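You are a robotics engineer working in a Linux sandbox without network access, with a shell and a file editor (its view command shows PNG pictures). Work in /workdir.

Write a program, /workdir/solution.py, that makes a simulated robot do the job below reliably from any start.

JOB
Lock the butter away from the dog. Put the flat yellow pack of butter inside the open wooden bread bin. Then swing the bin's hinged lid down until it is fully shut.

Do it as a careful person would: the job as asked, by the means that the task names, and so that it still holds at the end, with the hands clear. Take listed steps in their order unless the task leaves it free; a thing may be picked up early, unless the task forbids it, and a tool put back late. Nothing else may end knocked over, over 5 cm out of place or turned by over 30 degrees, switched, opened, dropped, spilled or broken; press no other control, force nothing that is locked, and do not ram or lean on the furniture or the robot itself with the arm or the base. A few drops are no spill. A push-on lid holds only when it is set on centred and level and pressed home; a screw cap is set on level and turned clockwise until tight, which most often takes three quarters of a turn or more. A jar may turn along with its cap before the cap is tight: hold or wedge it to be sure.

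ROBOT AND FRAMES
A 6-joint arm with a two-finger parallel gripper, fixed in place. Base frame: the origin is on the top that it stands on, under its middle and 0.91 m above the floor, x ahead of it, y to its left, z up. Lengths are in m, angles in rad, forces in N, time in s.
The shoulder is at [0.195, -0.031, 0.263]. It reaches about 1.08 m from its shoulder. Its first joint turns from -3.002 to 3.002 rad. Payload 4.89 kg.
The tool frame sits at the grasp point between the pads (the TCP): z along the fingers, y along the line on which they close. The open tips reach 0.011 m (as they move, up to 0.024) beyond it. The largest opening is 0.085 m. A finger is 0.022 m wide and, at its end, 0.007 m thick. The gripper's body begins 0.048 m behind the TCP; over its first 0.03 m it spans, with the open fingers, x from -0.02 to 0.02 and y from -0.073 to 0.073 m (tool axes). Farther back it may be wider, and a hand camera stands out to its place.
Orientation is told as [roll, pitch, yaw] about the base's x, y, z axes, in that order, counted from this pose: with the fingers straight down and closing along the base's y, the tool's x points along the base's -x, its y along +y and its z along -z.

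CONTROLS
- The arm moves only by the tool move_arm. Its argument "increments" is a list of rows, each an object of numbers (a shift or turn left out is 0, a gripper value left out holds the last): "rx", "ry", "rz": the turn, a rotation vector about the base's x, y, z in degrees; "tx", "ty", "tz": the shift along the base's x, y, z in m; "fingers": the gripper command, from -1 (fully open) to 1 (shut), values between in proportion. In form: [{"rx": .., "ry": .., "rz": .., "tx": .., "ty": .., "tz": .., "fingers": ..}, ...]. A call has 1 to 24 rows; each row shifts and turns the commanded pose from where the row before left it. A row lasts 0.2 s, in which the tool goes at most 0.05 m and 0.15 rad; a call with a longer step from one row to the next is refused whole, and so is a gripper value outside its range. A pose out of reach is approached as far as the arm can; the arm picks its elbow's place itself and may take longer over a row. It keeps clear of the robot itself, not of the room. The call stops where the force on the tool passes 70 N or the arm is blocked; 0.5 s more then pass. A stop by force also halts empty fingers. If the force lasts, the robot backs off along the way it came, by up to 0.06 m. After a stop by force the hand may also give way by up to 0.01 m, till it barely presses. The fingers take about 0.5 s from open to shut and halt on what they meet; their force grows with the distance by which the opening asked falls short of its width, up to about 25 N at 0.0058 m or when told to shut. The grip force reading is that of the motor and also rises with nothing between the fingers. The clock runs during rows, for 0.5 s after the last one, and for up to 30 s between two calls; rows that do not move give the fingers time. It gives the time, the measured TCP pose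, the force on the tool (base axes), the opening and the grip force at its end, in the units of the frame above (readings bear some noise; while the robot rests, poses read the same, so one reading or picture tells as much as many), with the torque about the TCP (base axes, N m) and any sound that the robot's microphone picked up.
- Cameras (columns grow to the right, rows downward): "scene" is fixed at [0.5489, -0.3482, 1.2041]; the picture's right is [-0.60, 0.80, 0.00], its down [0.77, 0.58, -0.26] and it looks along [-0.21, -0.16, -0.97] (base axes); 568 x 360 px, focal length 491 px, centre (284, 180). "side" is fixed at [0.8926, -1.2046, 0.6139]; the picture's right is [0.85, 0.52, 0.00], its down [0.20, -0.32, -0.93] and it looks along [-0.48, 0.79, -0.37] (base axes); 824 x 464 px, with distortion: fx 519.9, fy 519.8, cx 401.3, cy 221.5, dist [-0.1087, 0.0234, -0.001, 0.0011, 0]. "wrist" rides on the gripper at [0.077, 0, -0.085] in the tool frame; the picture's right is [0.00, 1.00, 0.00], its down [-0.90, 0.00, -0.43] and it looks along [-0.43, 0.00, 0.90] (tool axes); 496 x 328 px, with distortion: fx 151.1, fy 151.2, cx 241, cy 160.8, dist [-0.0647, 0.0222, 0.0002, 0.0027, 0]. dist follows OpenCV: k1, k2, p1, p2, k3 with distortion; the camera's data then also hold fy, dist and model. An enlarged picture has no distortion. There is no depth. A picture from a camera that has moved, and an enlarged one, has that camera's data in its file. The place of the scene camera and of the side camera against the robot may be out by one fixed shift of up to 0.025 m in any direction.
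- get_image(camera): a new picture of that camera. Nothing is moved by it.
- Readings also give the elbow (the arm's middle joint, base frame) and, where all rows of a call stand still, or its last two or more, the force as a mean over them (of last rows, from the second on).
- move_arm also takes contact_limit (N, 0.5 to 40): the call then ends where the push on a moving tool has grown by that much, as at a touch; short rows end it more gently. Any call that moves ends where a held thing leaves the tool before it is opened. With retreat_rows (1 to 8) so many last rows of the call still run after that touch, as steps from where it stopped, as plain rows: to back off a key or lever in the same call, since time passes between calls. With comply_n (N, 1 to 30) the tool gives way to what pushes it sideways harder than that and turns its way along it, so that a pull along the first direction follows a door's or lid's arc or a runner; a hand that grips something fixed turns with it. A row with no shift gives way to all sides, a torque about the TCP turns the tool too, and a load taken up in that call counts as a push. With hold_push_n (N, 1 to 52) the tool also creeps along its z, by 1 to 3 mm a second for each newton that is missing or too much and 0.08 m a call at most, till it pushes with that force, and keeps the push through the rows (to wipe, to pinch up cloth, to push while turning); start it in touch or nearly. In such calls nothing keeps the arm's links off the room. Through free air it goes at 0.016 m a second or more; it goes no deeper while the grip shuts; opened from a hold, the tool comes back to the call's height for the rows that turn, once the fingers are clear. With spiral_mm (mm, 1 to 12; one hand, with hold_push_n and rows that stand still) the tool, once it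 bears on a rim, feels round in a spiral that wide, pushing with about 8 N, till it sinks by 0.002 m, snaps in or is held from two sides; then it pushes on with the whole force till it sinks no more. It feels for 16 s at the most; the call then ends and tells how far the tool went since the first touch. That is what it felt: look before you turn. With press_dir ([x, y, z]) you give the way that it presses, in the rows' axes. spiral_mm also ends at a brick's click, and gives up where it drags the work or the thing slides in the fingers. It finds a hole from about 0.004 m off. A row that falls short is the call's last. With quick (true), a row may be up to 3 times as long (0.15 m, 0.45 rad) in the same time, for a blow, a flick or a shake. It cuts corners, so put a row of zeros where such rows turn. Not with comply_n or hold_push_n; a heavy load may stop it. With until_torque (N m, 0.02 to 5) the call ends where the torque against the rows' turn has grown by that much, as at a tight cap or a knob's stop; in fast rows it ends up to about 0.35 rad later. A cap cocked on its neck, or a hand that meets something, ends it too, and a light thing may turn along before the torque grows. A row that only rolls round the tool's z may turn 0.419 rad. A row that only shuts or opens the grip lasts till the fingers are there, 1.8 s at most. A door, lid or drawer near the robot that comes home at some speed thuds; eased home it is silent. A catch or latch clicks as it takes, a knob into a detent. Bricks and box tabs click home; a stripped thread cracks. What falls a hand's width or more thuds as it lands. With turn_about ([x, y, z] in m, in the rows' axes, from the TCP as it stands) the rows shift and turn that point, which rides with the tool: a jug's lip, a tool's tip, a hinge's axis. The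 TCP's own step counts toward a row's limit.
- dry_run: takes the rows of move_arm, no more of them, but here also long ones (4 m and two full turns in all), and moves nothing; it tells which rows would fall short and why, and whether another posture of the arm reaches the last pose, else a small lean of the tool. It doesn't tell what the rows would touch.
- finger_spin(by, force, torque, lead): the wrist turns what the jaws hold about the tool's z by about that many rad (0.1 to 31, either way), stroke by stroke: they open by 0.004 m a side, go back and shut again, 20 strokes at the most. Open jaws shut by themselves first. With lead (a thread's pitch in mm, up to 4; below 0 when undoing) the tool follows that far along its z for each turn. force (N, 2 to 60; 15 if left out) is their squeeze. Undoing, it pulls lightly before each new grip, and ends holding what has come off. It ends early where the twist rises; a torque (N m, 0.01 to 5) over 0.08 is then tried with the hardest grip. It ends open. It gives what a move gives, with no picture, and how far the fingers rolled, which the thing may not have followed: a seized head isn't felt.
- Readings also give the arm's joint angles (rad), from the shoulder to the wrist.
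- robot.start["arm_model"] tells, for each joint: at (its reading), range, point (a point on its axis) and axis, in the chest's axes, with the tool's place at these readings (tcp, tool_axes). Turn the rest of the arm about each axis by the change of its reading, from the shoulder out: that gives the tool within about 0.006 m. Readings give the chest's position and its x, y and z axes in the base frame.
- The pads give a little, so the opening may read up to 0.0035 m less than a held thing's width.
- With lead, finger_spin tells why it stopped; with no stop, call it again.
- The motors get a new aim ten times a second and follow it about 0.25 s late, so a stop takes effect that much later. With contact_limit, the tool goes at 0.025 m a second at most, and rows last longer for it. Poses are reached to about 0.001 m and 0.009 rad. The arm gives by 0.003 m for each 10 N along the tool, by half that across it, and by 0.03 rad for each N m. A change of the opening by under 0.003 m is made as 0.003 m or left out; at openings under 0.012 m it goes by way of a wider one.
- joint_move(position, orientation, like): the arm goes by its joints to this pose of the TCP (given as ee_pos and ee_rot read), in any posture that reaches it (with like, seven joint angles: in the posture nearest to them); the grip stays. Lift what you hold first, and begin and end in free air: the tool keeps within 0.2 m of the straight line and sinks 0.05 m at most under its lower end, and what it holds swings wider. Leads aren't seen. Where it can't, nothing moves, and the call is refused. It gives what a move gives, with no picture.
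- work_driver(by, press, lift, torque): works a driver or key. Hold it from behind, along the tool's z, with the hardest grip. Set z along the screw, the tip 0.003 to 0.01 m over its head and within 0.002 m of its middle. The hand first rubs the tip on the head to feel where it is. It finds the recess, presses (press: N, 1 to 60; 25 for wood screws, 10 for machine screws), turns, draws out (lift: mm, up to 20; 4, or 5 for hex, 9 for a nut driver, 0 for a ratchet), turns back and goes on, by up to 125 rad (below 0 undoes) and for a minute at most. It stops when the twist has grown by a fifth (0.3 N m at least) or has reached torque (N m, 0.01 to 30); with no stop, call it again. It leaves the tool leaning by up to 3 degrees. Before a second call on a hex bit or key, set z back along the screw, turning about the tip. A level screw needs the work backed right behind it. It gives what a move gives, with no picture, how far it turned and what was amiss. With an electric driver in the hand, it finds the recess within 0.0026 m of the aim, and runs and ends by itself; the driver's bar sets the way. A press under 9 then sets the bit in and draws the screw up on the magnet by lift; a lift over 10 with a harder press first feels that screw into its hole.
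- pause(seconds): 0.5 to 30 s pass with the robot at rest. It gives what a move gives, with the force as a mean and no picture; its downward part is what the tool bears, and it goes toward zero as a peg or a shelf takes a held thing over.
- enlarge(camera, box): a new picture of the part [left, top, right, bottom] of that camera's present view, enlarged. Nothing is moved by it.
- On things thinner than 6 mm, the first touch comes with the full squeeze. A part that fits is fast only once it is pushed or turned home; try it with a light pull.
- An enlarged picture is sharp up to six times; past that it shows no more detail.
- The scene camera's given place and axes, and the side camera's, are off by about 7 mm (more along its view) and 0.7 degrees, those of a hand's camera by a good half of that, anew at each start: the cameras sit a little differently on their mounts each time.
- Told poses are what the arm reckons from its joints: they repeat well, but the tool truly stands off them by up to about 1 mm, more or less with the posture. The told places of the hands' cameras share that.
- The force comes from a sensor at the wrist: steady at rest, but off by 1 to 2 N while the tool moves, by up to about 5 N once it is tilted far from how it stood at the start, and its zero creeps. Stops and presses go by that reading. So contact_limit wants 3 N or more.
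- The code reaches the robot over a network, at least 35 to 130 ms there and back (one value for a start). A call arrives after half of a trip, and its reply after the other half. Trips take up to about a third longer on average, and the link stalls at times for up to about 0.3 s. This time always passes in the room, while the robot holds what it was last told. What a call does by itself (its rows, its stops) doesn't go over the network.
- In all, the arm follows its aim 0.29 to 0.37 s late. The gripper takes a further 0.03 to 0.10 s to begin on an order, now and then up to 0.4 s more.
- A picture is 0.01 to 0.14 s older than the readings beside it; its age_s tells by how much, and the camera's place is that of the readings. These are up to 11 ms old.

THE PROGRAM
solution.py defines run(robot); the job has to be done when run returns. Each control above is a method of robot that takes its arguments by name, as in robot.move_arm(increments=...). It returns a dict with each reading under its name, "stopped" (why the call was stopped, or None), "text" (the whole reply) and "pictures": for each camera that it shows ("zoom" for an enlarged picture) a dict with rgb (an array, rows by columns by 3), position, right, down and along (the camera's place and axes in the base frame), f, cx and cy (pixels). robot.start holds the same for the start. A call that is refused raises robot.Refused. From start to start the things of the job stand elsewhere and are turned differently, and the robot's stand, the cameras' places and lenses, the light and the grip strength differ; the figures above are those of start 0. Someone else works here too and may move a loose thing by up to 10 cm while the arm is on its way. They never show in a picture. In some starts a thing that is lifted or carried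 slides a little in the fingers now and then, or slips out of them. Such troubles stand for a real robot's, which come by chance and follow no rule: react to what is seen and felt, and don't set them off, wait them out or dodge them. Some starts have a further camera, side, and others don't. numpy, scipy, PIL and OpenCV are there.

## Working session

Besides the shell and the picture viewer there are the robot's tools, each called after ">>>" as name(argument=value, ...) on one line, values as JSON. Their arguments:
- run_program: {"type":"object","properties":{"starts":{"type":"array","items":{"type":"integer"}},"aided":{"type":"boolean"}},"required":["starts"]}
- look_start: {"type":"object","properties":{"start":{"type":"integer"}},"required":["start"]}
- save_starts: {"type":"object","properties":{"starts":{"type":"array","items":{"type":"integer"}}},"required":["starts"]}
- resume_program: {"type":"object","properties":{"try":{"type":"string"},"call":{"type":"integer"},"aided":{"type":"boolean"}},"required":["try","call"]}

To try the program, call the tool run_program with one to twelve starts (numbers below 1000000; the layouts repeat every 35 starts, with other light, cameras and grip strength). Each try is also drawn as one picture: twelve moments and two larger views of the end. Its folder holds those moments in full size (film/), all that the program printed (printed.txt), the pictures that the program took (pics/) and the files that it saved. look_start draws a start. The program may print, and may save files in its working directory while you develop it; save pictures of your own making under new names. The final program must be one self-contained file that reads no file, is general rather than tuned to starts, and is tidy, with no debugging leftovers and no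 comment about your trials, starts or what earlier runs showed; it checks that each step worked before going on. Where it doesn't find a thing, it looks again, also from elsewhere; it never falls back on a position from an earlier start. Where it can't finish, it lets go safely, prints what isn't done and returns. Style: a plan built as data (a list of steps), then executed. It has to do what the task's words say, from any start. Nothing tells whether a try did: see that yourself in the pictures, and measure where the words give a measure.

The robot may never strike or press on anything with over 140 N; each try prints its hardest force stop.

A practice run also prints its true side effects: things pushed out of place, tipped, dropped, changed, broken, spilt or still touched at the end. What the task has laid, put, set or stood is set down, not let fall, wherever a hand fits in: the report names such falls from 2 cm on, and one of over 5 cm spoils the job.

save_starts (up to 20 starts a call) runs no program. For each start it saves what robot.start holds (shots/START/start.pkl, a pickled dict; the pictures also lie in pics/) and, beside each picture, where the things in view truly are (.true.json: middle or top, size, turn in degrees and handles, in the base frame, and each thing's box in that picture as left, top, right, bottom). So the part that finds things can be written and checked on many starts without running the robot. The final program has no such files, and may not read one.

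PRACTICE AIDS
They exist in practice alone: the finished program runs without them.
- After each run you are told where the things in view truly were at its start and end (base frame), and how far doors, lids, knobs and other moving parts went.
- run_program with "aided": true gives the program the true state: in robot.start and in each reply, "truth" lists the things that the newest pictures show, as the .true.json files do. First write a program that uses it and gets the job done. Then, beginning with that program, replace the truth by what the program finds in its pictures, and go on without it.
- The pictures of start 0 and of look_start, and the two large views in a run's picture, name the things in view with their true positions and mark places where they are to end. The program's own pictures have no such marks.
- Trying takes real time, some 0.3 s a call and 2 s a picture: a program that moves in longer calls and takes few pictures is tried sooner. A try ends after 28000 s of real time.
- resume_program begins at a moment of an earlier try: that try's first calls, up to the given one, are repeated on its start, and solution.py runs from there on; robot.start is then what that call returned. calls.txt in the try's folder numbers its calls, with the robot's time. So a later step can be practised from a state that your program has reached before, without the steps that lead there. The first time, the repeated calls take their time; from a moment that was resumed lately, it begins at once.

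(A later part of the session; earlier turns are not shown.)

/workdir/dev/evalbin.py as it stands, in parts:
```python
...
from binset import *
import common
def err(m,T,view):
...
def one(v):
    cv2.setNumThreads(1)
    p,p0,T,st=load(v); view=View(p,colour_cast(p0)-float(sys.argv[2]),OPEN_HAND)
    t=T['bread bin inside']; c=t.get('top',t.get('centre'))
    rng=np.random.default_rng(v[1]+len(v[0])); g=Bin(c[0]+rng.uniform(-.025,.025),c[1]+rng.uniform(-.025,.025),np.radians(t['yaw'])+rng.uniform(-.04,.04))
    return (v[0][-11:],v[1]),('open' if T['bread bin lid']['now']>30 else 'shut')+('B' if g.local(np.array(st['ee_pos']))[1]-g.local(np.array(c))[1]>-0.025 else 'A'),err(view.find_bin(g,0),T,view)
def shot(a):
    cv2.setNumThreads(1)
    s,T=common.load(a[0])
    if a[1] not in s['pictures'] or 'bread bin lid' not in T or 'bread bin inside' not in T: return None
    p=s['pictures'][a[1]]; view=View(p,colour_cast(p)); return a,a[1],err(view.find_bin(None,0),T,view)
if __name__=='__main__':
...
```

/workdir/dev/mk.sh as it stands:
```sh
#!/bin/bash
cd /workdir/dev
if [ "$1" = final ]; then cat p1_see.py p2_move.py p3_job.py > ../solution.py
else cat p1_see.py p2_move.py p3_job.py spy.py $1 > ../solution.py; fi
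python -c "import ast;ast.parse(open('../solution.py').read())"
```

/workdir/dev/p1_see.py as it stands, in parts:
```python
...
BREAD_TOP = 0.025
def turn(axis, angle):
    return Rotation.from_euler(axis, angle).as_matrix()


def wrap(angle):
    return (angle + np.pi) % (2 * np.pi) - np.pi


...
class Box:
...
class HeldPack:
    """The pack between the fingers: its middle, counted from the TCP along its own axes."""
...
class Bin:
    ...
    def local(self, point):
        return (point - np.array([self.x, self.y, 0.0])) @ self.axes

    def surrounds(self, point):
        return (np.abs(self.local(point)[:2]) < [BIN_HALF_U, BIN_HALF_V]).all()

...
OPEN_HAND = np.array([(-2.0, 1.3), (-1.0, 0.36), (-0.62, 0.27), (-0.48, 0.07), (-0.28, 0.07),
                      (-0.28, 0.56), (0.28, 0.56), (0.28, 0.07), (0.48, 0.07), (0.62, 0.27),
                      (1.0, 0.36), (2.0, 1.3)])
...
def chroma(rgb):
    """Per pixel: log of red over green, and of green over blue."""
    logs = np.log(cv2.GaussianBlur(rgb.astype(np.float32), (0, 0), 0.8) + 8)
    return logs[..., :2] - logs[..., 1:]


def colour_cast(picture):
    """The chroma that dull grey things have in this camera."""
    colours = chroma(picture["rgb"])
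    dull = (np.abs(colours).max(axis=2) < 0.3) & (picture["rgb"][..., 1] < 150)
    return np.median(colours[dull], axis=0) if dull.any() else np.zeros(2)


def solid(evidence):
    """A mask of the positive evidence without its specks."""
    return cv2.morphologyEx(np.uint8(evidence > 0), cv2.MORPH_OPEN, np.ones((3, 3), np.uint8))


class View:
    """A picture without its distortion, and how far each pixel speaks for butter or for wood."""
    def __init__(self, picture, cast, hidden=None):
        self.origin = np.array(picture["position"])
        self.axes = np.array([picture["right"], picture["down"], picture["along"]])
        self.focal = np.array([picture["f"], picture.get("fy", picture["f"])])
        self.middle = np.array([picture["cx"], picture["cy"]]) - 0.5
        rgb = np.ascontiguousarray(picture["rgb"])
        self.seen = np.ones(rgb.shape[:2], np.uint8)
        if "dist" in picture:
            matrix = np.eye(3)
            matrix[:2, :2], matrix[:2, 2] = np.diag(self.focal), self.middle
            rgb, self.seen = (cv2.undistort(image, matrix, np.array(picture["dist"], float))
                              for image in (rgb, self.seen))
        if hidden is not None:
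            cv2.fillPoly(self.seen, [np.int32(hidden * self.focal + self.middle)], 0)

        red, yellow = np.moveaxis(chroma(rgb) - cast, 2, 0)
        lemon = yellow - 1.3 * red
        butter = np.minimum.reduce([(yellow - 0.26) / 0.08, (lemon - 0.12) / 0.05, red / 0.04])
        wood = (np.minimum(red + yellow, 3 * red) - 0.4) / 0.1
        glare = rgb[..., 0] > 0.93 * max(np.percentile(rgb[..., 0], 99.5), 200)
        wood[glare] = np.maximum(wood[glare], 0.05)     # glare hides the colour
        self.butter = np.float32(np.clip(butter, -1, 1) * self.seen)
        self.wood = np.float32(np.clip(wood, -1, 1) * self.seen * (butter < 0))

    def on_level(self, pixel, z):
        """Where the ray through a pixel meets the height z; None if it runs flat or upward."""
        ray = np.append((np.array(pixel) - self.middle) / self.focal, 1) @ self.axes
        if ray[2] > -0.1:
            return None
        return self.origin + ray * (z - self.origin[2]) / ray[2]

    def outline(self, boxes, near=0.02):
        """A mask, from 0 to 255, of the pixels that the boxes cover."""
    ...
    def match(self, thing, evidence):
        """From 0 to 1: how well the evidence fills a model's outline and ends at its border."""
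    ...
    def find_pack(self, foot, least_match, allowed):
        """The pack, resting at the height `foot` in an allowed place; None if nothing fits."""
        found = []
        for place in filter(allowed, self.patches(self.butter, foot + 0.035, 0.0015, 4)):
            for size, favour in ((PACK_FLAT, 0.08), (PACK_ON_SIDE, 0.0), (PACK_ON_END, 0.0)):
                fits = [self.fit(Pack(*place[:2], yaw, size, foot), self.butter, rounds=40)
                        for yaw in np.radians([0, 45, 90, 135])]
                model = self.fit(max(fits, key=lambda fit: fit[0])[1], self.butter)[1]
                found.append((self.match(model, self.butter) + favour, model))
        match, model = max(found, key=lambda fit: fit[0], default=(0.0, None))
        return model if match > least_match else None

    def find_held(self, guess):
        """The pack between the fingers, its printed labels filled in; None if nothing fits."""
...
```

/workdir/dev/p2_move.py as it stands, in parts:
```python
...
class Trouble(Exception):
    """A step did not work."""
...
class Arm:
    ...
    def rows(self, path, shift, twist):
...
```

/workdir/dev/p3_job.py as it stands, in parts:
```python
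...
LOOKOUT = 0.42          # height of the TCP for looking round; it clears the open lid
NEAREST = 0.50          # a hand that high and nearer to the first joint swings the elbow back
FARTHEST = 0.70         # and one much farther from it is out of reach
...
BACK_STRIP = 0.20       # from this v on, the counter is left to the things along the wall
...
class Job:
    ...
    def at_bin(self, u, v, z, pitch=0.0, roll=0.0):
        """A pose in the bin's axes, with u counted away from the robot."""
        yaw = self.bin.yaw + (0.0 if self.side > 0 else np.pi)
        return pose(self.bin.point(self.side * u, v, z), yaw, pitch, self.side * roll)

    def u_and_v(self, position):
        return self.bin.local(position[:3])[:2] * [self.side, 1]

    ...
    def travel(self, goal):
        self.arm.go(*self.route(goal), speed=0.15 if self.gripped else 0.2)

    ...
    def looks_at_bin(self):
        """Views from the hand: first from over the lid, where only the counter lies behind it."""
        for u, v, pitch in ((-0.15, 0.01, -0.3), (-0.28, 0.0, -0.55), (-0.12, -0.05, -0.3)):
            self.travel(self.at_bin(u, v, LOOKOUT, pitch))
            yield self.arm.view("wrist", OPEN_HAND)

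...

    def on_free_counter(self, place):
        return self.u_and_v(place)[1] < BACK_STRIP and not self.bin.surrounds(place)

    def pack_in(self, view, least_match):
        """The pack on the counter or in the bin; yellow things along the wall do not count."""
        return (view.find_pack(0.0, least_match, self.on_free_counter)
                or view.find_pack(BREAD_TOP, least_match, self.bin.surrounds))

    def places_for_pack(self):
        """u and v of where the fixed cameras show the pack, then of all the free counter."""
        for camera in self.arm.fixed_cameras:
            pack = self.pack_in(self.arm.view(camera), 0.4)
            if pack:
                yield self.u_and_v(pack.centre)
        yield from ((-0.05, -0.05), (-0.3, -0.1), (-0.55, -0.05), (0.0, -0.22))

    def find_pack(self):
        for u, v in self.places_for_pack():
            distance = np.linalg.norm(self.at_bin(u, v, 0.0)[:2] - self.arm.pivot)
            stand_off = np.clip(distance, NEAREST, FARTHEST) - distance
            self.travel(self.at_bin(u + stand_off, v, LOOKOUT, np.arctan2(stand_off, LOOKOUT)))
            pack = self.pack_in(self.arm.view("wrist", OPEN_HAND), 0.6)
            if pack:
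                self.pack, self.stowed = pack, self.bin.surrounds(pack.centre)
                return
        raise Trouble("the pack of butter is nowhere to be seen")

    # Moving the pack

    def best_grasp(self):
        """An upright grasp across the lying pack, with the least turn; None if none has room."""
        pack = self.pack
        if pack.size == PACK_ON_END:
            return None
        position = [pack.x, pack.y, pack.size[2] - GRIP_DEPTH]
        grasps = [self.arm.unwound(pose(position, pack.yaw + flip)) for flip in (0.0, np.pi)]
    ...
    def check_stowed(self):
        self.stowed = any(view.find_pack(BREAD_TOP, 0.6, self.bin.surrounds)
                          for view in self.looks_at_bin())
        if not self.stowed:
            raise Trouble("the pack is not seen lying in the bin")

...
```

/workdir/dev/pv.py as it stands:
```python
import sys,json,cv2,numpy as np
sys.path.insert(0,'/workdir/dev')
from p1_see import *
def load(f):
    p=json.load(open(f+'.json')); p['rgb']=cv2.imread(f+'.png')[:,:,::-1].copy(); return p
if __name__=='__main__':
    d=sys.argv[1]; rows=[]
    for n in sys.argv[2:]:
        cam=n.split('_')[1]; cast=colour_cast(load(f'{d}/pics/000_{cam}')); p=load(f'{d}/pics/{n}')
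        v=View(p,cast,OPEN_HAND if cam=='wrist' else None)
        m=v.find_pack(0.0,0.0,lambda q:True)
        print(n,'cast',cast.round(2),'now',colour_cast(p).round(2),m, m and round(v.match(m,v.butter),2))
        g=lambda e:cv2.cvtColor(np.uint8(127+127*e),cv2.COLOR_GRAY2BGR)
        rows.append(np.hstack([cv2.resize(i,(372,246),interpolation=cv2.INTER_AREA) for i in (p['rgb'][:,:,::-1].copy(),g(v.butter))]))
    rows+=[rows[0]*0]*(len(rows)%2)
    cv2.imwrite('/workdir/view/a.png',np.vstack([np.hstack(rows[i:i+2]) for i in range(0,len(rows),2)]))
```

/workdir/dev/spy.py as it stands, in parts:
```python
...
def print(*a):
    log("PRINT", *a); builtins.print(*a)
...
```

```bash
cd /workdir/dev; cat binset.py; cat > packset.py <<'E'
import glob,pickle,re,numpy as np,cv2
from p1_see import *
def index():
    out=[]
    for lg in sorted(glob.glob('/workdir/runs/*/log.txt')):
        d=lg.rsplit('/',1)[0]
        for l in open(lg):
            m=re.match(r'(\d+) (\S+) picture (\w+)',l)
            if m: out.append((d,int(m[1]),m[2],m[3]))
    return out
def load(e):
    d,n,who,cam=e
    p,T,st=pickle.load(open(f'{d}/v{n:03d}_{cam}.pkl','rb')); p0=pickle.load(open(f'{d}/v000_{cam}.pkl','rb'))[0]
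    return p,p0,T,st
if __name__=='__main__':
    import collections
    I=index(); print(collections.Counter((e[2],e[3]) for e in I))
    R=[]
    for e in I:
        if e[2] not in('line_up','find_pack') or e[3]!='wrist': continue
        p,p0,T,st=load(e); t=T.get('salted butter box')
        if not t or t['tilt']>3: continue
        cast=colour_cast(p0); v=View(p,cast,OPEN_HAND); c=t['centre']
        top=Box(np.array([c[0],c[1],c[2]+0.022]),turn('z',np.radians(t['yaw'])),np.array([.04,.02,.0001]))
        m=(v.outline([top])>200)&(v.seen>0)
        if m.sum()<30: continue
        K=np.array([[p['f'],0,p['cx']-.5],[0,p['fy'],p['cy']-.5],[0,0,1]]); rgb=cv2.undistort(np.ascontiguousarray(p['rgb']),K,np.array(p['dist'],float))
        ch=(chroma(rgb)-cast)[m]; R.append((np.percentile(ch[:,1],20),np.median(ch[:,0]),*np.median(rgb[m],0),np.percentile(rgb[...,0],99.5),*cast,e[0][-13:],e[1]))
    R.sort(); print(len(R))
    for r in R[:14]+R[14::18]: print(' '.join('%.2f'%x if abs(x)<2 else '%d'%x for x in r[:8]),*r[8:])
E
python3 packset.py
```

```text
import glob,pickle,re,os,sys,numpy as np
def views(kind,cams=('wrist',),first=0):
    out=[]
    for lg in sorted(glob.glob('/workdir/runs/*/log.txt')):
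        d=os.path.dirname(lg)
        if int(os.path.basename(d)[:3])<first or not os.path.exists(d+'/v000_scene.pkl'): continue
        L=open(lg).read().split('\n')
        for a,b in zip(L,L[1:]):
            m=re.match(r'(\d+) (\S+) picture (\w+)',a)
            if m and m[3] in cams and b.strip().startswith('SEE '+kind): out.append((d,int(m[1]),m[3],m[2]))
    return out
def load(v):
    d,n,cam,who=v
    p,T,st=pickle.load(open(f'{d}/v{n:03d}_{cam}.pkl','rb')); p0=pickle.load(open(f'{d}/v000_{cam}.pkl','rb'))[0]
    return p,p0,T,st
if __name__=='__main__':
    V=views('bin'); print(len(V),len({v[0].split('start')[-1] for v in V}),sum('bread bin inside' in load(v)[2] for v in V))
Counter({('measure_bin', 'wrist'): 227, ('see_held', 'wrist'): 220, ('line_up', 'wrist'): 152, ('places_for_pack', 'scene'): 126, ('find_pack', 'wrist'): 102, ('views_for_bin', 'scene'): 65, ('check_stowed', 'wrist'): 50, ('places_for_pack', 'side'): 26, ('run', 'wrist'): 21, ('look_at_bin:431', 'wrist'): 16, ('pick:456', 'wrist'): 14, ('check_hold', 'wrist'): 12, ('P', 'wrist'): 10, ('pick:470', 'wrist'): 6, ('pick:472', 'wrist'): 6, ('carry:478', 'wrist'): 5, ('carry:482', 'wrist'): 5, ('carry:482', 'scene'): 5, ('carry:484', 'wrist'): 5, ('carry:486', 'wrist'): 4, ('carry:494', 'wrist'): 4, ('run', 'side'): 1})
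253
0.27 0.07 230 231 158 228 -0.08 0.07 ns/015_start3 28
0.34 0.11 219 212 131 222 -0.08 0.07 ns/015_start3 32
0.36 0.05 255 252 170 255 -0.04 0.00 /028_start104 38
0.37 0.13 247 227 142 254 -0.05 0.07 ns/022_start5 10
0.37 0.07 255 248 155 255 -0.05 0.07 ns/022_start5 13
0.37 0.12 171 175 112 219 -0.14 0.05 ns/015_start8 11
0.38 0.13 217 205 120 222 -0.08 0.07 ns/013_start3 10
0.38 0.12 149 152 96 182 -0.14 0.05 ns/015_start8 14
0.38 0.10 238 226 150 245 -0.04 0.00 /028_start104 59
0.38 0.11 171 162 95 192 -0.06 0.11 s/024_start27 25
0.38 0.09 221 194 110 227 0.04 0.13 /029_start139 40
0.38 0.11 177 168 98 198 -0.06 0.11 s/022_start27 6
0.38 0.10 240 227 150 246 -0.04 0.00 /028_start104 91
0.38 0.11 174 165 96 196 -0.06 0.11 s/024_start27 10
0.39 0.10 230 217 144 237 -0.04 0.00 /028_start104 75
0.41 0.11 181 186 118 230 -0.13 0.01 s/016_start29 10
0.42 0.16 214 202 125 237 -0.10 0.03 s/029_start55 12
0.43 0.14 189 181 111 219 -0.10 0.02 s/016_start21 16
0.43 0.10 213 185 101 224 0.04 0.13 /029_start139 6
0.44 0.11 202 200 121 213 -0.10 0.03 /029_start148 37
0.44 0.14 194 181 102 244 -0.08 0.08 s/016_start33 6
0.45 0.13 172 162 91 217 -0.08 0.07 ns/015_start3 10
0.46 0.11 172 165 96 198 -0.07 0.05 s/024_start40 6
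0.46 0.13 213 188 104 254 -0.01 0.09 s/022_start32 185
0.46 0.13 212 195 109 254 -0.05 0.08 s/020_start11 6
0.46 0.12 147 143 85 156 -0.09 0.01 s/013_start12 35
0.47 0.12 164 160 95 184 -0.09 0.01 s/013_start12 13
0.50 0.16 219 187 98 235 -0.01 0.09 s/022_start32 126
```

```bash
cd /workdir/dev; cp p1_see.py old/p1_v2.py; python3 - <<'E'
s=open('p1_see.py').read()
old=s[s.index("        red, yellow = np.moveaxis"):s.index("    def on_level")]
new='''        red, yellow = np.moveaxis(chroma(rgb) - cast, 2, 0)
        brightness = rgb / max(np.percentile(rgb[..., 0], 99.5), 200)
        washed_out = np.interp(brightness[..., 1], [0.85, 0.95], [0.0, 0.2])
        wood = (np.minimum(red + yellow, 3 * red) - 0.4) / 0.1
        glare = brightness[..., 0] > 0.93
        wood[glare] = np.maximum(wood[glare], 0.05)     # glare hides the colour
        self.butter = np.float32(yellowness(red, yellow, washed_out) * self.seen)
        self.wood = np.float32(np.clip(wood, -1, 1) * self.seen * (yellowness(red, yellow) < 0))

'''
s=s.replace(old,new)
old='''def solid(evidence):'''
new='''def yellowness(red, yellow, washed_out=0.0):
    """From -1 to 1: how far a chroma speaks for the pack, allowing for loss in strong light."""
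    margins = [(yellow - 0.26, 0.08), (yellow - 1.3 * red - 0.12, 0.05), (red, 0.04)]
    return np.clip(np.min([(margin + washed_out) / soft for margin, soft in margins], 0), -1, 1)


def solid(evidence):'''
s=s.replace(old,new)
open('p1_see.py','w').write(s)
E
cat > evalpack.py <<'E'
import sys,importlib.util,pickle,numpy as np,cv2
from multiprocessing import Pool
import packset
spec=importlib.util.spec_from_file_location('m',sys.argv[1]); M=importlib.util.module_from_spec(spec); sys.modules['m']=M; spec.loader.exec_module(M)
def one(a):
    e,g=a; cv2.setNumThreads(1)
    p,p0,T,st=packset.load(e); t=T.get('salted butter box'); b=T.get('bread bin inside')
    if not t or not b or t['tilt']>3: return []
    c=b.get('top',b.get('centre')); B=M.Bin(c[0],c[1],np.radians(b['yaw']))
    p=dict(p); p['rgb']=np.uint8(np.clip(p['rgb']*g,0,255))
    v=M.View(p,M.colour_cast(p0),M.OPEN_HAND if e[3]=='wrist' else None)
    free=lambda q:B.local(q)[1]<0.2 and not B.surrounds(q)
    inbin=B.surrounds(np.array(t['centre'])); out=[]
    def err(m):
        if m is None: return [999,999,99,0,0]
        d=M.turn('z',m.yaw).T@[m.x-t['centre'][0],m.y-t['centre'][1],0]*1e3
        return [d[0],d[1],np.degrees(M.wrap(2*(m.yaw-np.radians(t['yaw'])))/2),v.match(m,v.butter),m.size[2]]
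    if e[2]=='check_stowed' and inbin:
        out.append(('stowed',e,g,err(v.find_pack(M.BREAD_TOP,0,B.surrounds))))
        out.append(('FPcounter',e,g,err(v.find_pack(0,0,free))))
    elif e[2]=='measure_bin' and not inbin and e[1]<6: out.append(('FPbin',e,g,err(v.find_pack(M.BREAD_TOP,0,B.surrounds))))
    elif e[2] in('line_up','find_pack') and not inbin: out.append((e[2],e,g,err(v.find_pack(0,0,free))))
    elif e[2]=='views_for_bin' and e[3]=='scene': out.append(('scene',e,g,err(v.find_pack(0,0,free))))
    return out
if __name__=='__main__':
    I=[e for e in packset.index() if int(e[0].split('/')[-1][:3])>=int(sys.argv[2])]
    R=[r for rs in Pool(2).map(one,[(e,float(g)) for g in sys.argv[3:] for e in I if e[2] in('check_stowed','measure_bin','line_up','find_pack','views_for_bin')],8) for r in rs]
    pickle.dump(R,open('evalpack.pkl','wb')); np.set_printoptions(precision=1,suppress=True,linewidth=200)
    for k in sorted({r[0] for r in R}):
        for g in map(float,sys.argv[3:]):
            A=np.array([r[3] for r in R if r[0]==k and r[2]==g])
            if k.startswith('FP'): print(k,g,len(A),'>0.5/0.6/0.7/0.8:',[(int((A[:,3]>x).sum())) for x in(.5,.6,.7,.8)]); continue
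            lim=45 if k=='scene' else 25
            ok=(np.abs(A[:,:2]).max(1)<lim)&(A[:,3]>0.55); G=A[ok]
            print(k,g,len(A),'ok',ok.sum(),'wrong',int((~ok&(A[:,3]>0.55)).sum()),'not flat',int((G[:,4]!=0.045).sum()),'sd',G[:,:3].std(0),'p95',np.percentile(np.abs(G[:,:3]),95,axis=0),'match',np.percentile(G[:,3],[0,5,50]).round(2).tolist())
E
nproc; time python3 evalpack.py old/p1_v2.py 15 1 1.35 1.7; python3 evalpack.py p1_see.py 15 1 1.35 1.7; cd ..; python3 dev/pv.py runs/030_start2000 007_wrist 011_wrist 014_wrist 018_wrist 029_wrist 034_wrist 036_wrist 000_scene | sed 's/np.float64//g' | cut -c1-200
```

```text
2
FPbin 1.0 52 >0.5/0.6/0.7/0.8: [0, 0, 0, 0]
FPbin 1.35 52 >0.5/0.6/0.7/0.8: [0, 0, 0, 0]
FPbin 1.7 52 >0.5/0.6/0.7/0.8: [0, 0, 0, 0]
FPcounter 1.0 48 >0.5/0.6/0.7/0.8: [0, 0, 0, 0]
FPcounter 1.35 48 >0.5/0.6/0.7/0.8: [1, 1, 1, 1]
FPcounter 1.7 48 >0.5/0.6/0.7/0.8: [3, 3, 3, 0]
find_pack 1.0 92 ok 91 wrong 0 not flat 3 sd [3.3 3.5 0.9] p95 [5.9 6.1 1.8] match [0.83, 0.85, 0.93]
find_pack 1.35 92 ok 88 wrong 0 not flat 3 sd [3.4 4.1 9.4] p95 [5.7 6.2 1.7] match [0.64, 0.83, 0.92]
find_pack 1.7 92 ok 64 wrong 1 not flat 20 sd [ 5.3  8.2 32.6] p95 [12.1 19.6 89.4] match [0.64, 0.68, 0.87]
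line_up 1.0 137 ok 137 wrong 0 not flat 1 sd [6.2 2.8 0.7] p95 [14.5  5.5  1.7] match [0.82, 0.84, 0.93]
line_up 1.35 137 ok 126 wrong 0 not flat 1 sd [6.4 2.9 0.7] p95 [14.7  5.6  1.5] match [0.56, 0.77, 0.92]
line_up 1.7 137 ok 79 wrong 1 not flat 1 sd [5.1 2.8 0.7] p95 [10.1  5.5  1.4] match [0.55, 0.65, 0.9]
scene 1.0 60 ok 60 wrong 0 not flat 2 sd [15.  11.   4.6] p95 [28.8 25.8  3.5] match [0.69, 0.82, 0.91]
scene 1.35 60 ok 59 wrong 0 not flat 5 sd [15.1 10.4 16.4] p95 [28.1 25.2 19.3] match [0.6, 0.76, 0.89]
scene 1.7 60 ok 29 wrong 1 not flat 6 sd [15.4 12.9 22.5] p95 [26.5 27.3 60.8] match [0.58, 0.58, 0.85]
stowed 1.0 48 ok 48 wrong 0 not flat 0 sd [11.6  3.   2. ] p95 [17.1  5.6  3.7] match [0.79, 0.8, 0.83]
stowed 1.35 48 ok 48 wrong 0 not flat 1 sd [10.4  4.1 12.9] p95 [15.   7.   3.7] match [0.8, 0.8, 0.83]
stowed 1.7 48 ok 48 wrong 0 not flat 3 sd [ 9.8  5.6 18.1] p95 [14.6 13.8  7.6] match [0.67, 0.79, 0.82]
FPbin 1.0 52 >0.5/0.6/0.7/0.8: [0, 0, 0, 0]
FPbin 1.35 52 >0.5/0.6/0.7/0.8: [0, 0, 0, 0]
FPbin 1.7 52 >0.5/0.6/0.7/0.8: [7, 3, 0, 0]
FPcounter 1.0 48 >0.5/0.6/0.7/0.8: [0, 0, 0, 0]
FPcounter 1.35 48 >0.5/0.6/0.7/0.8: [1, 1, 0, 0]
FPcounter 1.7 48 >0.5/0.6/0.7/0.8: [4, 3, 3, 0]
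find_pack 1.0 92 ok 91 wrong 0 not flat 3 sd [3.3 3.4 0.9] p95 [5.9 6.1 1.6] match [0.84, 0.85, 0.93]
find_pack 1.35 92 ok 91 wrong 0 not flat 1 sd [3.3 3.5 0.8] p95 [5.5 6.  1.5] match [0.82, 0.85, 0.93]
find_pack 1.7 92 ok 89 wrong 0 not flat 3 sd [3.3 3.8 9.3] p95 [5.5 5.9 1.7] match [0.58, 0.84, 0.92]
line_up 1.0 137 ok 137 wrong 0 not flat 1 sd [5.9 2.8 0.7] p95 [12.9  5.4  1.8] match [0.82, 0.84, 0.93]
line_up 1.35 137 ok 137 wrong 0 not flat 1 sd [5.5 2.5 0.7] p95 [11.7  5.   1.6] match [0.82, 0.85, 0.93]
line_up 1.7 137 ok 124 wrong 1 not flat 1 sd [5.8 2.5 0.7] p95 [11.9  4.8  1.4] match [0.59, 0.8, 0.92]
scene 1.0 60 ok 60 wrong 0 not flat 2 sd [15.1 10.9  4.6] p95 [28.8 25.8  3.5] match [0.69, 0.82, 0.91]
scene 1.35 60 ok 60 wrong 0 not flat 2 sd [15.1 11.  11.6] p95 [27.2 26.1  3.7] match [0.69, 0.82, 0.91]
scene 1.7 60 ok 59 wrong 1 not flat 4 sd [14.9 11.  16.6] p95 [26.8 25.1 21.8] match [0.58, 0.74, 0.89]
stowed 1.0 48 ok 48 wrong 0 not flat 0 sd [11.6  3.   2. ] p95 [17.1  5.6  3.7] match [0.79, 0.8, 0.83]
stowed 1.35 48 ok 48 wrong 0 not flat 1 sd [10.5  4.1 13. ] p95 [15.   7.3  3.7] match [0.8, 0.8, 0.83]
stowed 1.7 48 ok 48 wrong 0 not flat 1 sd [11.   4.4 12.8] p95 [16.4  8.   5. ] match [0.75, 0.8, 0.82]
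007_wrist cast [-0.1   0.05] now [-0.11  0.06] Pack(x=(0.22265728619015762), y=(-0.5153078875273355), yaw=(0.06986712045993698), size=(0.11, 0.065, 0.045), foot=0.0) 0.88
011_wrist cast [-0.1   0.05] now [-0.08  0.1 ] Pack(x=(0.2321405829298799), y=(-0.5177116753961338), yaw=(0.05624586322673442), size=(0.11, 0.065, 0.045), foot=0.0) 0.85
014_wrist cast [-0.1   0.05] now [-0.08  0.11] Pack(x=(0.19613147430202887), y=(-0.45918172309764627), yaw=(-0.011132825639904326), size=(0.11, 0.065, 0.045), foot=0.0) 0.95
018_wrist cast [-0.1   0.05] now [-0.13  0.06] Pack(x=(0.19760699851409336), y=(-0.45512476657601786), yaw=(0.002418645631687275), size=(0.11, 0.065, 0.045), foot=0.0) 0.87
029_wrist cast [-0.1   0.05] now [-0.11  0.06] Pack(x=(0.1924491195625177), y=(-0.45961852199234166), yaw=(-0.012029642541372489), size=(0.11, 0.065, 0.045), foot=0.0) 0.91
034_wrist cast [-0.1   0.05] now [-0.1   0.07] Pack(x=(0.19422909303654604), y=(-0.45924108579855616), yaw=(-0.021970378012909644), size=(0.11, 0.065, 0.045), foot=0.0) 0.9
036_wrist cast [-0.1   0.05] now [-0.12  0.05] Pack(x=(0.1931636553939704), y=(-0.4560616273683623), yaw=(0.031446654132380215), size=(0.11, 0.065, 0.045), foot=0.0) 0.84
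000_scene cast [-0.1   0.09] now [-0.1   0.09] Pack(x=(0.20975261800966652), y=(-0.5011025308413266), yaw=(0.08491141542406194), size=(0.11, 0.065, 0.045), foot=0.0) 0.89
real	0m42.910s
user	1m23.595s
sys	0m0.856s
```

```bash
cd /workdir/dev; cat > showp.py <<'E'
import pickle,sys,numpy as np,cv2,packset
from p1_see import *
R=pickle.load(open('evalpack.pkl','rb')); sel=[r for r in R if eval(sys.argv[1])][:int(sys.argv[2])]; rows=[]
for k,e,g,er in sel:
    print(k,e[0][-14:],e[1],g,np.round(er,2).tolist())
    p,p0,T,st=packset.load(e); p=dict(p); p['rgb']=np.uint8(np.clip(p['rgb']*g,0,255)); v=View(p,colour_cast(p0),OPEN_HAND if e[3]=='wrist' else None)
    rows.append(np.hstack([cv2.resize(i,(310,205),interpolation=cv2.INTER_AREA) for i in (p['rgb'][:,:,::-1].copy(),cv2.cvtColor(np.uint8(127+127*v.butter),cv2.COLOR_GRAY2BGR))]))
rows+=[rows[0]*0]*(len(rows)%2)
cv2.imwrite('/workdir/view/a.png',np.vstack([np.hstack(rows[i:i+2]) for i in range(0,len(rows),2)]))
E
python3 showp.py "(r[0][:2]=='FP' and r[3][3]>0.66) or (r[0] in('find_pack','line_up') and r[2]==1 and r[3][4]!=0.045)" 10
```

```text
find_pack ns/016_start20 34 1.0 [999, 999, 99, 0, 0]
find_pack ns/016_start34 6 1.0 [-1.65, -1.01, 0.28, 0.95, 0.06]
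find_pack ns/016_start34 20 1.0 [-1.39, -0.16, 0.52, 0.95, 0.06]
line_up ns/028_start20 9 1.0 [20.74, 4.92, 1.04, 0.94, 0.06]
find_pack s/029_start139 6 1.0 [-4.97, -1.5, -0.07, 0.95, 0.06]
FPbin uns/020_start5 3 1.7 [-276.41, -180.81, -45.04, 0.67, 0.11]
FPcounter uns/022_start5 35 1.7 [-25.74, 6.96, -0.13, 0.78, 0.04]
FPcounter ns/024_start62 58 1.7 [-57.06, -137.01, 1.99, 0.8, 0.06]
FPcounter ns/029_start55 38 1.7 [75.7, 146.63, -0.2, 0.73, 0.06]
```

View /workdir/view/a.png

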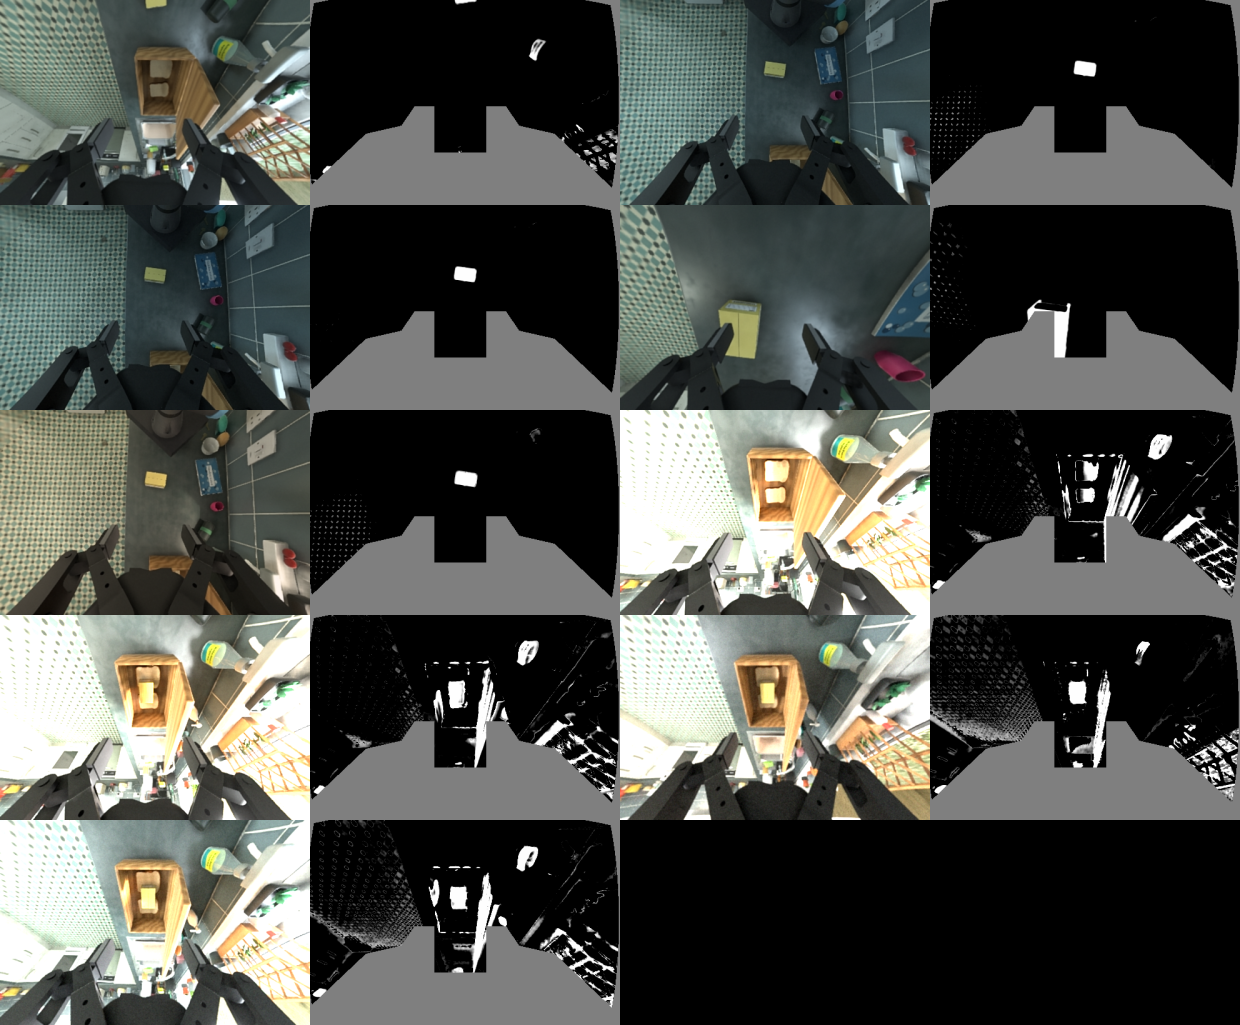

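```bash
cd /workdir/dev; python3 - <<'E'
s=open('p1_see.py').read()
old='''                found.append((self.match(model, self.butter) + favour, model))
'''
new='''                if allowed(model.centre):
                    found.append((self.match(model, self.butter) + favour, model))
'''
assert old in s; open('p1_see.py','w').write(s.replace(old,new))
s=open('p3_job.py').read()
old=s[s.index("    def on_free_counter"):s.index("    # Moving the pack")]
new='''    def on_free_counter(self, place):
        """Yellow things in the bin or along the wall are not the pack to be fetched."""
        return self.u_and_v(place)[1] < BACK_STRIP and not self.bin.surrounds(place)

    def places_for_pack(self):
        """u and v of where the fixed cameras show the pack, then of all the free counter."""
        for camera in self.arm.fixed_cameras:
            pack = self.arm.view(camera).find_pack(0.0, 0.4, self.on_free_counter)
            if pack:
                yield self.u_and_v(pack.centre)
        yield from ((-0.05, -0.05), (-0.3, -0.1), (-0.55, -0.05), (0.0, -0.22))

    def sees_pack_in_bin(self):
        return any(view.find_pack(BREAD_TOP, 0.6, self.bin.surrounds)
                   for view in self.looks_at_bin())

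    def find_pack(self):
        """Look for the pack on the counter and, failing that, in the bin."""
        for u, v in self.places_for_pack():
            distance = np.linalg.norm(self.at_bin(u, v, 0.0)[:2] - self.arm.pivot)
            stand_off = np.clip(distance, NEAREST, FARTHEST) - distance
            self.travel(self.at_bin(u + stand_off, v, LOOKOUT, np.arctan2(stand_off, LOOKOUT)))
            self.pack = self.arm.view("wrist", OPEN_HAND).find_pack(0.0, 0.6, self.on_free_counter)
            if self.pack:
                return
        self.stowed = self.sees_pack_in_bin()
        if not self.stowed:
            raise Trouble("the pack of butter is nowhere to be seen")

'''
s=s.replace(old,new)
old='''        self.stowed = any(view.find_pack(BREAD_TOP, 0.6, self.bin.surrounds)
                          for view in self.looks_at_bin())
'''
assert old in s
s=s.replace(old,'''        self.stowed = self.sees_pack_in_bin()
''')
open('p3_job.py','w').write(s)
E
cat > evalheld.py <<'E'
import sys,importlib.util,pickle,numpy as np,cv2
from multiprocessing import Pool
import packset
spec=importlib.util.spec_from_file_location('m',sys.argv[1]); M=importlib.util.module_from_spec(spec); sys.modules['m']=M; spec.loader.exec_module(M)
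def one(a):
    e,g=a; cv2.setNumThreads(1)
    p,p0,T,st=packset.load(e); t=T.get('salted butter box')
    if not t or abs(st['grip_width']-0.065)>0.007: return []
    ax=M.turn('xyz',st['ee_rot'])@np.diag([-1.,1,-1]); rel=(np.array(t['centre'])-st['ee_pos'])@ax*1e3
    p=dict(p); p['rgb']=np.uint8(np.clip(p['rgb']*g,0,255)); v=M.View(p,M.colour_cast(p0),M.PALM)
    m=v.find_held(M.HeldPack(np.array(st['ee_pos']),ax,M.PACK_FLAT,below=0.0025))
    return [('held',e,g,[999,999,999,0,0] if m is None else [*(np.array([m.along,m.aside,m.below])*1e3-rel),1,0])]
if __name__=='__main__':
    I=[e for e in packset.index() if int(e[0].split('/')[-1][:3])>=int(sys.argv[2]) and e[2]=='see_held']
    R=[r for rs in Pool(2).map(one,[(e,float(g)) for g in sys.argv[3:] for e in I],8) for r in rs]
    pickle.dump(R,open('evalpack.pkl','wb')); np.set_printoptions(precision=1,suppress=True,linewidth=200)
    for g in map(float,sys.argv[3:]):
        A=np.array([r[3] for r in R if r[2]==g]); G=A[A[:,3]>0][:,:3]
        print(g,len(A),'found',len(G),'mean',G.mean(0),'sd',G.std(0),'max',np.abs(G).max(0))
E
python3 evalheld.py old/p1_v2.py 15 1 1.35 1.7 2.1; python3 evalheld.py p1_see.py 15 1 1.35 1.7 2.1
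```

```text
1.0 220 found 220 mean [-0.7 -0.6  0. ] sd [2.5 2.5 4.6] max [ 7.9  6.2 11.1]
1.35 220 found 220 mean [-0.8 -0.6 -0.3] sd [3.3 2.5 4.7] max [26.8  6.3 11. ]
1.7 220 found 210 mean [-1.6 -0.7 -0.3] sd [6.3 2.6 4.9] max [48.9  6.1 16.6]
2.1 220 found 190 mean [-10.9  -0.9  -0.8] sd [18.8  4.7 11.7] max [ 98.9  54.9 135.1]
1.0 220 found 220 mean [-0.7 -0.6 -0. ] sd [2.4 2.5 4.6] max [ 6.9  6.2 11.1]
1.35 220 found 220 mean [-0.4 -0.6 -0.3] sd [2.4 2.5 4.7] max [ 6.8  6.3 11. ]
1.7 220 found 220 mean [-0.5 -0.6 -0.5] sd [3.4 2.5 4.7] max [25.3  6.3 11. ]
2.1 220 found 213 mean [-0.5 -0.7 -0.6] sd [6.4 2.6 4.9] max [41.6  7.9 14.5]
```

```bash
cd /workdir/dev; python3 - <<'E'
s=open('p3_job.py').read()
old='''            self.pack = self.arm.view("wrist", OPEN_HAND).find_pack(0.0, 0.6, self.on_free_counter)
            if self.pack:
                return
'''
new='''            pack = self.arm.view("wrist", OPEN_HAND).find_pack(0.0, 0.6, self.on_free_counter)
            if pack:
                self.pack = pack
                return
'''
assert old in s; open('p3_job.py','w').write(s.replace(old,new))
s=open('evalbin.py').read()
s=s.replace("p,p0,T,st=load(v); view","p,p0,T,st=load(v); p=dict(p); p['rgb']=np.uint8(np.clip(p['rgb']*G,0,255)); view").replace("import common","import common,os\nG=float(os.environ.get('G',1))")
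s=s.replace("p=s['pictures'][a[1]]; view=View(p,colour_cast(p))","p=dict(s['pictures'][a[1]]); p['rgb']=np.uint8(np.clip(p['rgb']*G,0,255)); view=View(p,colour_cast(p))")
open('evalbin.py','w').write(s)
E
for g in 0.6 1 1.35 1.7; do echo G=$g; G=$g python3 evalbin.py 22 0 | grep -v openA | cut -c1-150 | head -9; done; python3 evalpack.py p1_see.py 15 0.6 | cut -c1-170
```

```text
G=0.6
openB 55 mean [ 3.5  3.4  0.4 -1.2] sd [3.2 3.3 0.5 0.8] max [10.8  7.9  1.9  3.2] match [0.77, 0.83, 0.94]
G=1
openB 58 mean [ 3.2  2.8  0.3 -0.9] sd [3.6 3.1 0.5 0.8] max [11.   6.8  1.6  3. ] match [0.79, 0.85, 0.95]
shutA 4 mean [-0.3 -2.7  0.3  0. ] sd [0.4 0.3 0.1 0. ] max [0.8 3.2 0.4 0. ] match [0.96, 0.96, 0.96]
shutB 33 mean [ 3.4 -2.2  0.   0. ] sd [3.3 3.  0.3 0.1] max [10.5  7.8  0.7  0.7] match [0.93, 0.93, 0.97]
   ('024_start93', 3) openB [ 1.5 11.   0.6 -1.6] 0.96
   ('024_start93', 34) openB [ 3.2 10.6  0.5 -1.4] 0.95
   ('028_start69', 3) openB [11.1  4.1  0.2 -1.5] 0.94
G=1.35
openB 59 mean [ 3.   2.5  0.3 -0.8] sd [3.7 3.1 0.5 0.8] max [10.5  6.2  1.7  2.5] match [0.78, 0.85, 0.95]
shutA 4 mean [-0.7 -2.3  0.4  0. ] sd [0.4 0.4 0.1 0. ] max [1.1 2.8 0.6 0. ] match [0.95, 0.95, 0.96]
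shutB 33 mean [ 3.1 -1.9  0.1  0. ] sd [3.3 3.  0.3 0. ] max [10.6  8.5  0.7  0.1] match [0.9, 0.91, 0.95]
   ('024_start93', 3) openB [ 1.2 10.9  0.6 -1.6] 0.96
   ('024_start93', 34) openB [ 2.8 10.3  0.4 -1.2] 0.96
G=1.7
openB 59 mean [ 2.9  2.3  0.2 -0.8] sd [3.6 3.  0.4 0.7] max [10.3  6.3  1.5  2.4] match [0.82, 0.83, 0.92]
shutA 4 mean [-0.7 -1.3  0.4  0. ] sd [0.2 1.2 0.2 0. ] max [0.8 2.4 0.6 0. ] match [0.91, 0.91, 0.92]
shutB 29 mean [ 3.  -1.3 -0.   0. ] sd [3.4 3.  0.4 0. ] max [10.4  7.6  0.7  0.2] match [0.88, 0.89, 0.94]
   ('/022_start5', 47) shutB [ 0.1 -9.8 -0.8 53.1] 0.86
   ('024_start93', 3) openB [ 1.1 10.8  0.6 -1.5] 0.95
   ('024_start93', 34) openB [ 2.4 10.3  0.5 -1.1] 0.95
   ('28_start104', 123) shutB [ 1.3 -0.8 -0.2 73.6] 0.86
   ('29_start139', 70) shutB [ 8.2 -6.   0.1 74.7] 0.86
   ('29_start148', 69) shutB [ 4.2 -3.3  0.1 74.4] 0.88
FPbin 0.6 52 >0.5/0.6/0.7/0.8: [0, 0, 0, 0]
FPcounter 0.6 48 >0.5/0.6/0.7/0.8: [0, 0, 0, 0]
find_pack 0.6 92 ok 91 wrong 0 not flat 5 sd [3.2 3.4 0.8] p95 [5.3 6.  1.5] match [0.75, 0.84, 0.93]
line_up 0.6 137 ok 137 wrong 0 not flat 1 sd [6.4 2.9 0.7] p95 [14.7  5.4  1.4] match [0.81, 0.83, 0.93]
scene 0.6 60 ok 60 wrong 0 not flat 3 sd [15.  11.3  3.7] p95 [26.7 25.1  3.2] match [0.66, 0.8, 0.9]
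stowed 0.6 48 ok 48 wrong 0 not flat 0 sd [13.1  2.9  1.7] p95 [17.8  5.6  3.1] match [0.81, 0.81, 0.83]Traceback (most recent call last):
  File "/workdir/dev/evalbin.py", line 29, in <module>
    print(k,len(A),'mean',A[:,:4].mean(0),'sd',A[:,:4].std(0),'max',np.abs(A[:,:4]).max(0),'match',np.percentile(A[:,4],[0,5,50]).round(2).tolist())
                          ~^^^^^^
IndexError: too many indices for array: array is 1-dimensional, but 2 were indexed
```

```bash
cd /workdir/dev; sed -i "s/^        print(k,len(A),'mean'/        if len(A): print(k,len(A),'mean'/" evalbin.py; G=0.6 python3 evalbin.py 22 0 | grep -v openA | cut -c1-150 | head -30; python3 - <<'E'
import sys,pickle,glob,numpy as np
# spread of picture brightness over all recorded wrist views
import packset
B=[]
for e in packset.index():
    if e[2]=='measure_bin':
        p=packset.load(e)[0]; B.append((np.median(p['rgb'][:200,:,1]),np.percentile(p['rgb'][...,0],99.5),e[0][-12:],e[1]))
B.sort(); print(B[:3],B[len(B)//2],B[-3:])
E
```

```text
openB 55 mean [ 3.5  3.4  0.4 -1.2] sd [3.2 3.3 0.5 0.8] max [10.8  7.9  1.9  3.2] match [0.77, 0.83, 0.94]
shutB 28 mean [ 4.2 -2.7 -0.1  0. ] sd [3.1 3.4 0.5 0. ] max [10.2  8.5  1.2  0.1] match [0.15, 0.26, 0.96]
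   ('022_start27', 45) shutB [999 999  99  99] 0
   ('022_start27', 49) shutA [999 999  99  99] 0
   ('022_start27', 53) shutB [999 999  99  99] 0
   ('022_start27', 57) shutA [999 999  99  99] 0
   ('022_start27', 61) shutB [999 999  99  99] 0
   ('022_start27', 65) shutA [999 999  99  99] 0
   ('022_start27', 73) shutA [999 999  99  99] 0
   ('024_start27', 64) shutB [999 999  99  99] 0
   ('024_start67', 3) openB [11.   2.6 -0.2 -0.9] 0.96
   ('024_start67', 34) openB [11.2  2.1 -0.3 -0.7] 0.95
   ('024_start93', 3) openB [ 1.8 11.4  0.6 -1.8] 0.96
   ('024_start93', 34) openB [ 3.5 11.2  0.5 -1.6] 0.93
   ('028_start69', 3) openB [11.6  4.5  0.3 -1.6] 0.91
   ('028_start69', 64) openB [12.   4.7  0.2 -1.7] 0.92
   ('028_start69', 72) shutB [11.3 -0.4  0.1  0. ] 0.96
[(np.float64(68.0), np.float64(143.0), '/028_start43', 3), (np.float64(69.0), np.float64(143.0), '/028_start43', 53), (np.float64(70.0), np.float64(145.0), '/028_start43', 22)] (np.float64(104.0), np.float64(255.0), '/024_start40', 3) [(np.float64(151.0), np.float64(255.0), 's/022_start5', 47), (np.float64(162.0), np.float64(255.0), 's/022_start5', 45), (np.float64(166.0), np.float64(255.0), '/029_start55', 48)]
```

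```bash
cd /workdir/dev && ./mk.sh && awk 'length>100' p1_see.py p2_move.py p3_job.py
```

```text
(no output)
```

>>> run_program(starts=[2000,3], aided=true)

```text
start 2000: the program ran to its end; ended at 81 s after 43 calls; force stops 0; side effects: none; picture: runs/031_start2000/film.png
truly, at the start (base frame, m): salted butter box middle [0.223, -0.511, 0.023], turned -177.0 degrees; bread bin inside top [0.629, -0.643, 0.012], turned -45.0 degrees; bread bin lid middle [0.689, -0.584, 0.253], turned to 80.0 degrees (shut 0.0, open 88.0)
truly, at the end (base frame, m): salted butter box middle [0.623, -0.635, 0.047], turned 135.0 degrees; bread bin inside top [0.629, -0.643, 0.012], turned -45.0 degrees; bread bin lid middle [0.628, -0.645, 0.138], turned to -0.0 degrees (shut 0.0, open 88.0); spray trigger middle [0.65, -0.311, 0.213], turned to -0.0 degrees (shut 0.0, open 22.0); lavender stalk middle [0.732, -0.233, 0.314], turned -46.0 degrees; succulent tray middle [0.798, -0.324, 0.239], turned -45.0 degrees; red ribbon bow middle [0.678, -0.22, 0.235], turned -45.0 degrees; kitchen spray bottle middle [0.674, -0.334, 0.134], turned -45.0 degrees; bread bin middle [0.629, -0.643, 0.065], turned -45.0 degrees; slice of bread middle [0.576, -0.591, 0.019]; plant food dropper bottle middle [0.877, -0.354, 0.265], turned -45.0 degrees; white brush pot middle [0.75, -0.212, 0.263], turned -45.0 degrees; short lavender stalk middle [0.753, -0.195, 0.297], turned -45.0 degrees; black paint brush middle [0.766, -0.201, 0.301], turned -48.0 degrees; white ginger jar middle [0.841, -0.236, 0.293], turned -45.0 degrees; soap plunger middle [0.894, -0.548, 0.151], slid to -0.0 (shut 0.0, open 0.014)
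truly, parts that move: bread bin lid turns from 0 (shut) to 88 (open) degrees: 80 at the start, -0 to 80 on the way, -0 at the end; spray trigger turns from 0 (shut) to 22 (open) degrees: -0 at the start, -0 to -0 on the way, -0 at the end; left cupboard right door turns from 0 (shut) to 100 (open) degrees: 0 at the start, 0 to 0 on the way, 0 at the end; soap plunger slides from 0 (shut) to 14 (open) mm: -0 at the start, -0 to -0 on the way, -0 at the end; window top drawer slides from 0 (shut) to 420 (open) mm: 0 at the start, 0 to 0 on the way, 0 at the end; window second drawer slides from 0 (shut) to 420 (open) mm: 0 at the start, 0 to 0 on the way, 0 at the end
Done: the butter is in the bread bin and the lid is shut.

start 3: the program ran to its end; ended at 104 s after 65 calls; force stops 0; side effects: none; picture: runs/031_start3/film.png
truly, at the start (base frame, m): salted butter box middle [0.195, -0.315, 0.023], turned 38.0 degrees; bread bin inside top [0.665, -0.608, 0.012], turned -45.0 degrees; bread bin lid middle [0.725, -0.548, 0.253], turned to 80.0 degrees (shut 0.0, open 88.0); lavender stalk middle [0.768, -0.197, 0.314], turned -46.0 degrees; short lavender stalk middle [0.788, -0.159, 0.297], turned -45.0 degrees; extractor wall switch middle [0.425, 0.113, 0.174], turned to -9.0 degrees (shut -9.0, open 9.0); black paint brush middle [0.802, -0.166, 0.301], turned -48.0 degrees; red ribbon bow middle [0.714, -0.184, 0.235], turned -45.0 degrees; white brush pot middle [0.785, -0.176, 0.263], turned -45.0 degrees; spray trigger middle [0.686, -0.275, 0.213], turned to -0.0 degrees (shut 0.0, open 22.0)
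truly, at the end (base frame, m): salted butter box middle [0.657, -0.6, 0.047], turned -45.0 degrees; bread bin inside top [0.665, -0.608, 0.012], turned -45.0 degrees; bread bin lid middle [0.664, -0.609, 0.138], turned to -0.0 degrees (shut 0.0, open 88.0); spray trigger middle [0.686, -0.275, 0.213], turned to -0.0 degrees (shut 0.0, open 22.0); lavender stalk middle [0.768, -0.197, 0.314], turned -46.0 degrees; succulent tray middle [0.833, -0.288, 0.239], turned -45.0 degrees; red ribbon bow middle [0.714, -0.184, 0.235], turned -45.0 degrees; kitchen spray bottle middle [0.709, -0.299, 0.134], turned -45.0 degrees; bread bin middle [0.665, -0.608, 0.065], turned -45.0 degrees; slice of bread middle [0.611, -0.556, 0.018]; white brush pot middle [0.785, -0.176, 0.263], turned -45.0 degrees; plant food dropper bottle middle [0.912, -0.318, 0.265], turned -45.0 degrees; short lavender stalk middle [0.788, -0.159, 0.297], turned -45.0 degrees; black paint brush middle [0.802, -0.166, 0.301], turned -48.0 degrees; white ginger jar middle [0.877, -0.2, 0.293], turned -45.0 degrees
truly, parts that move: bread bin lid turns from 0 (shut) to 88 (open) degrees: 80 at the start, -0 to 80 on the way, -0 at the end; extractor wall switch turns from -9 (shut) to 9 (open) degrees: -9 at the start, -9 to -9 on the way, -9 at the end; spray trigger turns from 0 (shut) to 22 (open) degrees: -0 at the start, -0 to -0 on the way, -0 at the end; soap plunger slides from 0 (shut) to 14 (open) mm: -0 at the start, -0 to -0 on the way, -0 at the end; window top drawer slides from 0 (shut) to 420 (open) mm: 0 at the start, 0 to 0 on the way, 0 at the end; window second drawer slides from 0 (shut) to 420 (open) mm: 0 at the start, 0 to 0 on the way, 0 at the end
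Could not carry the pack to the bin: stopped in row 13: the held thing left the tool.
Done: the butter is in the bread bin and the lid is shut.
```

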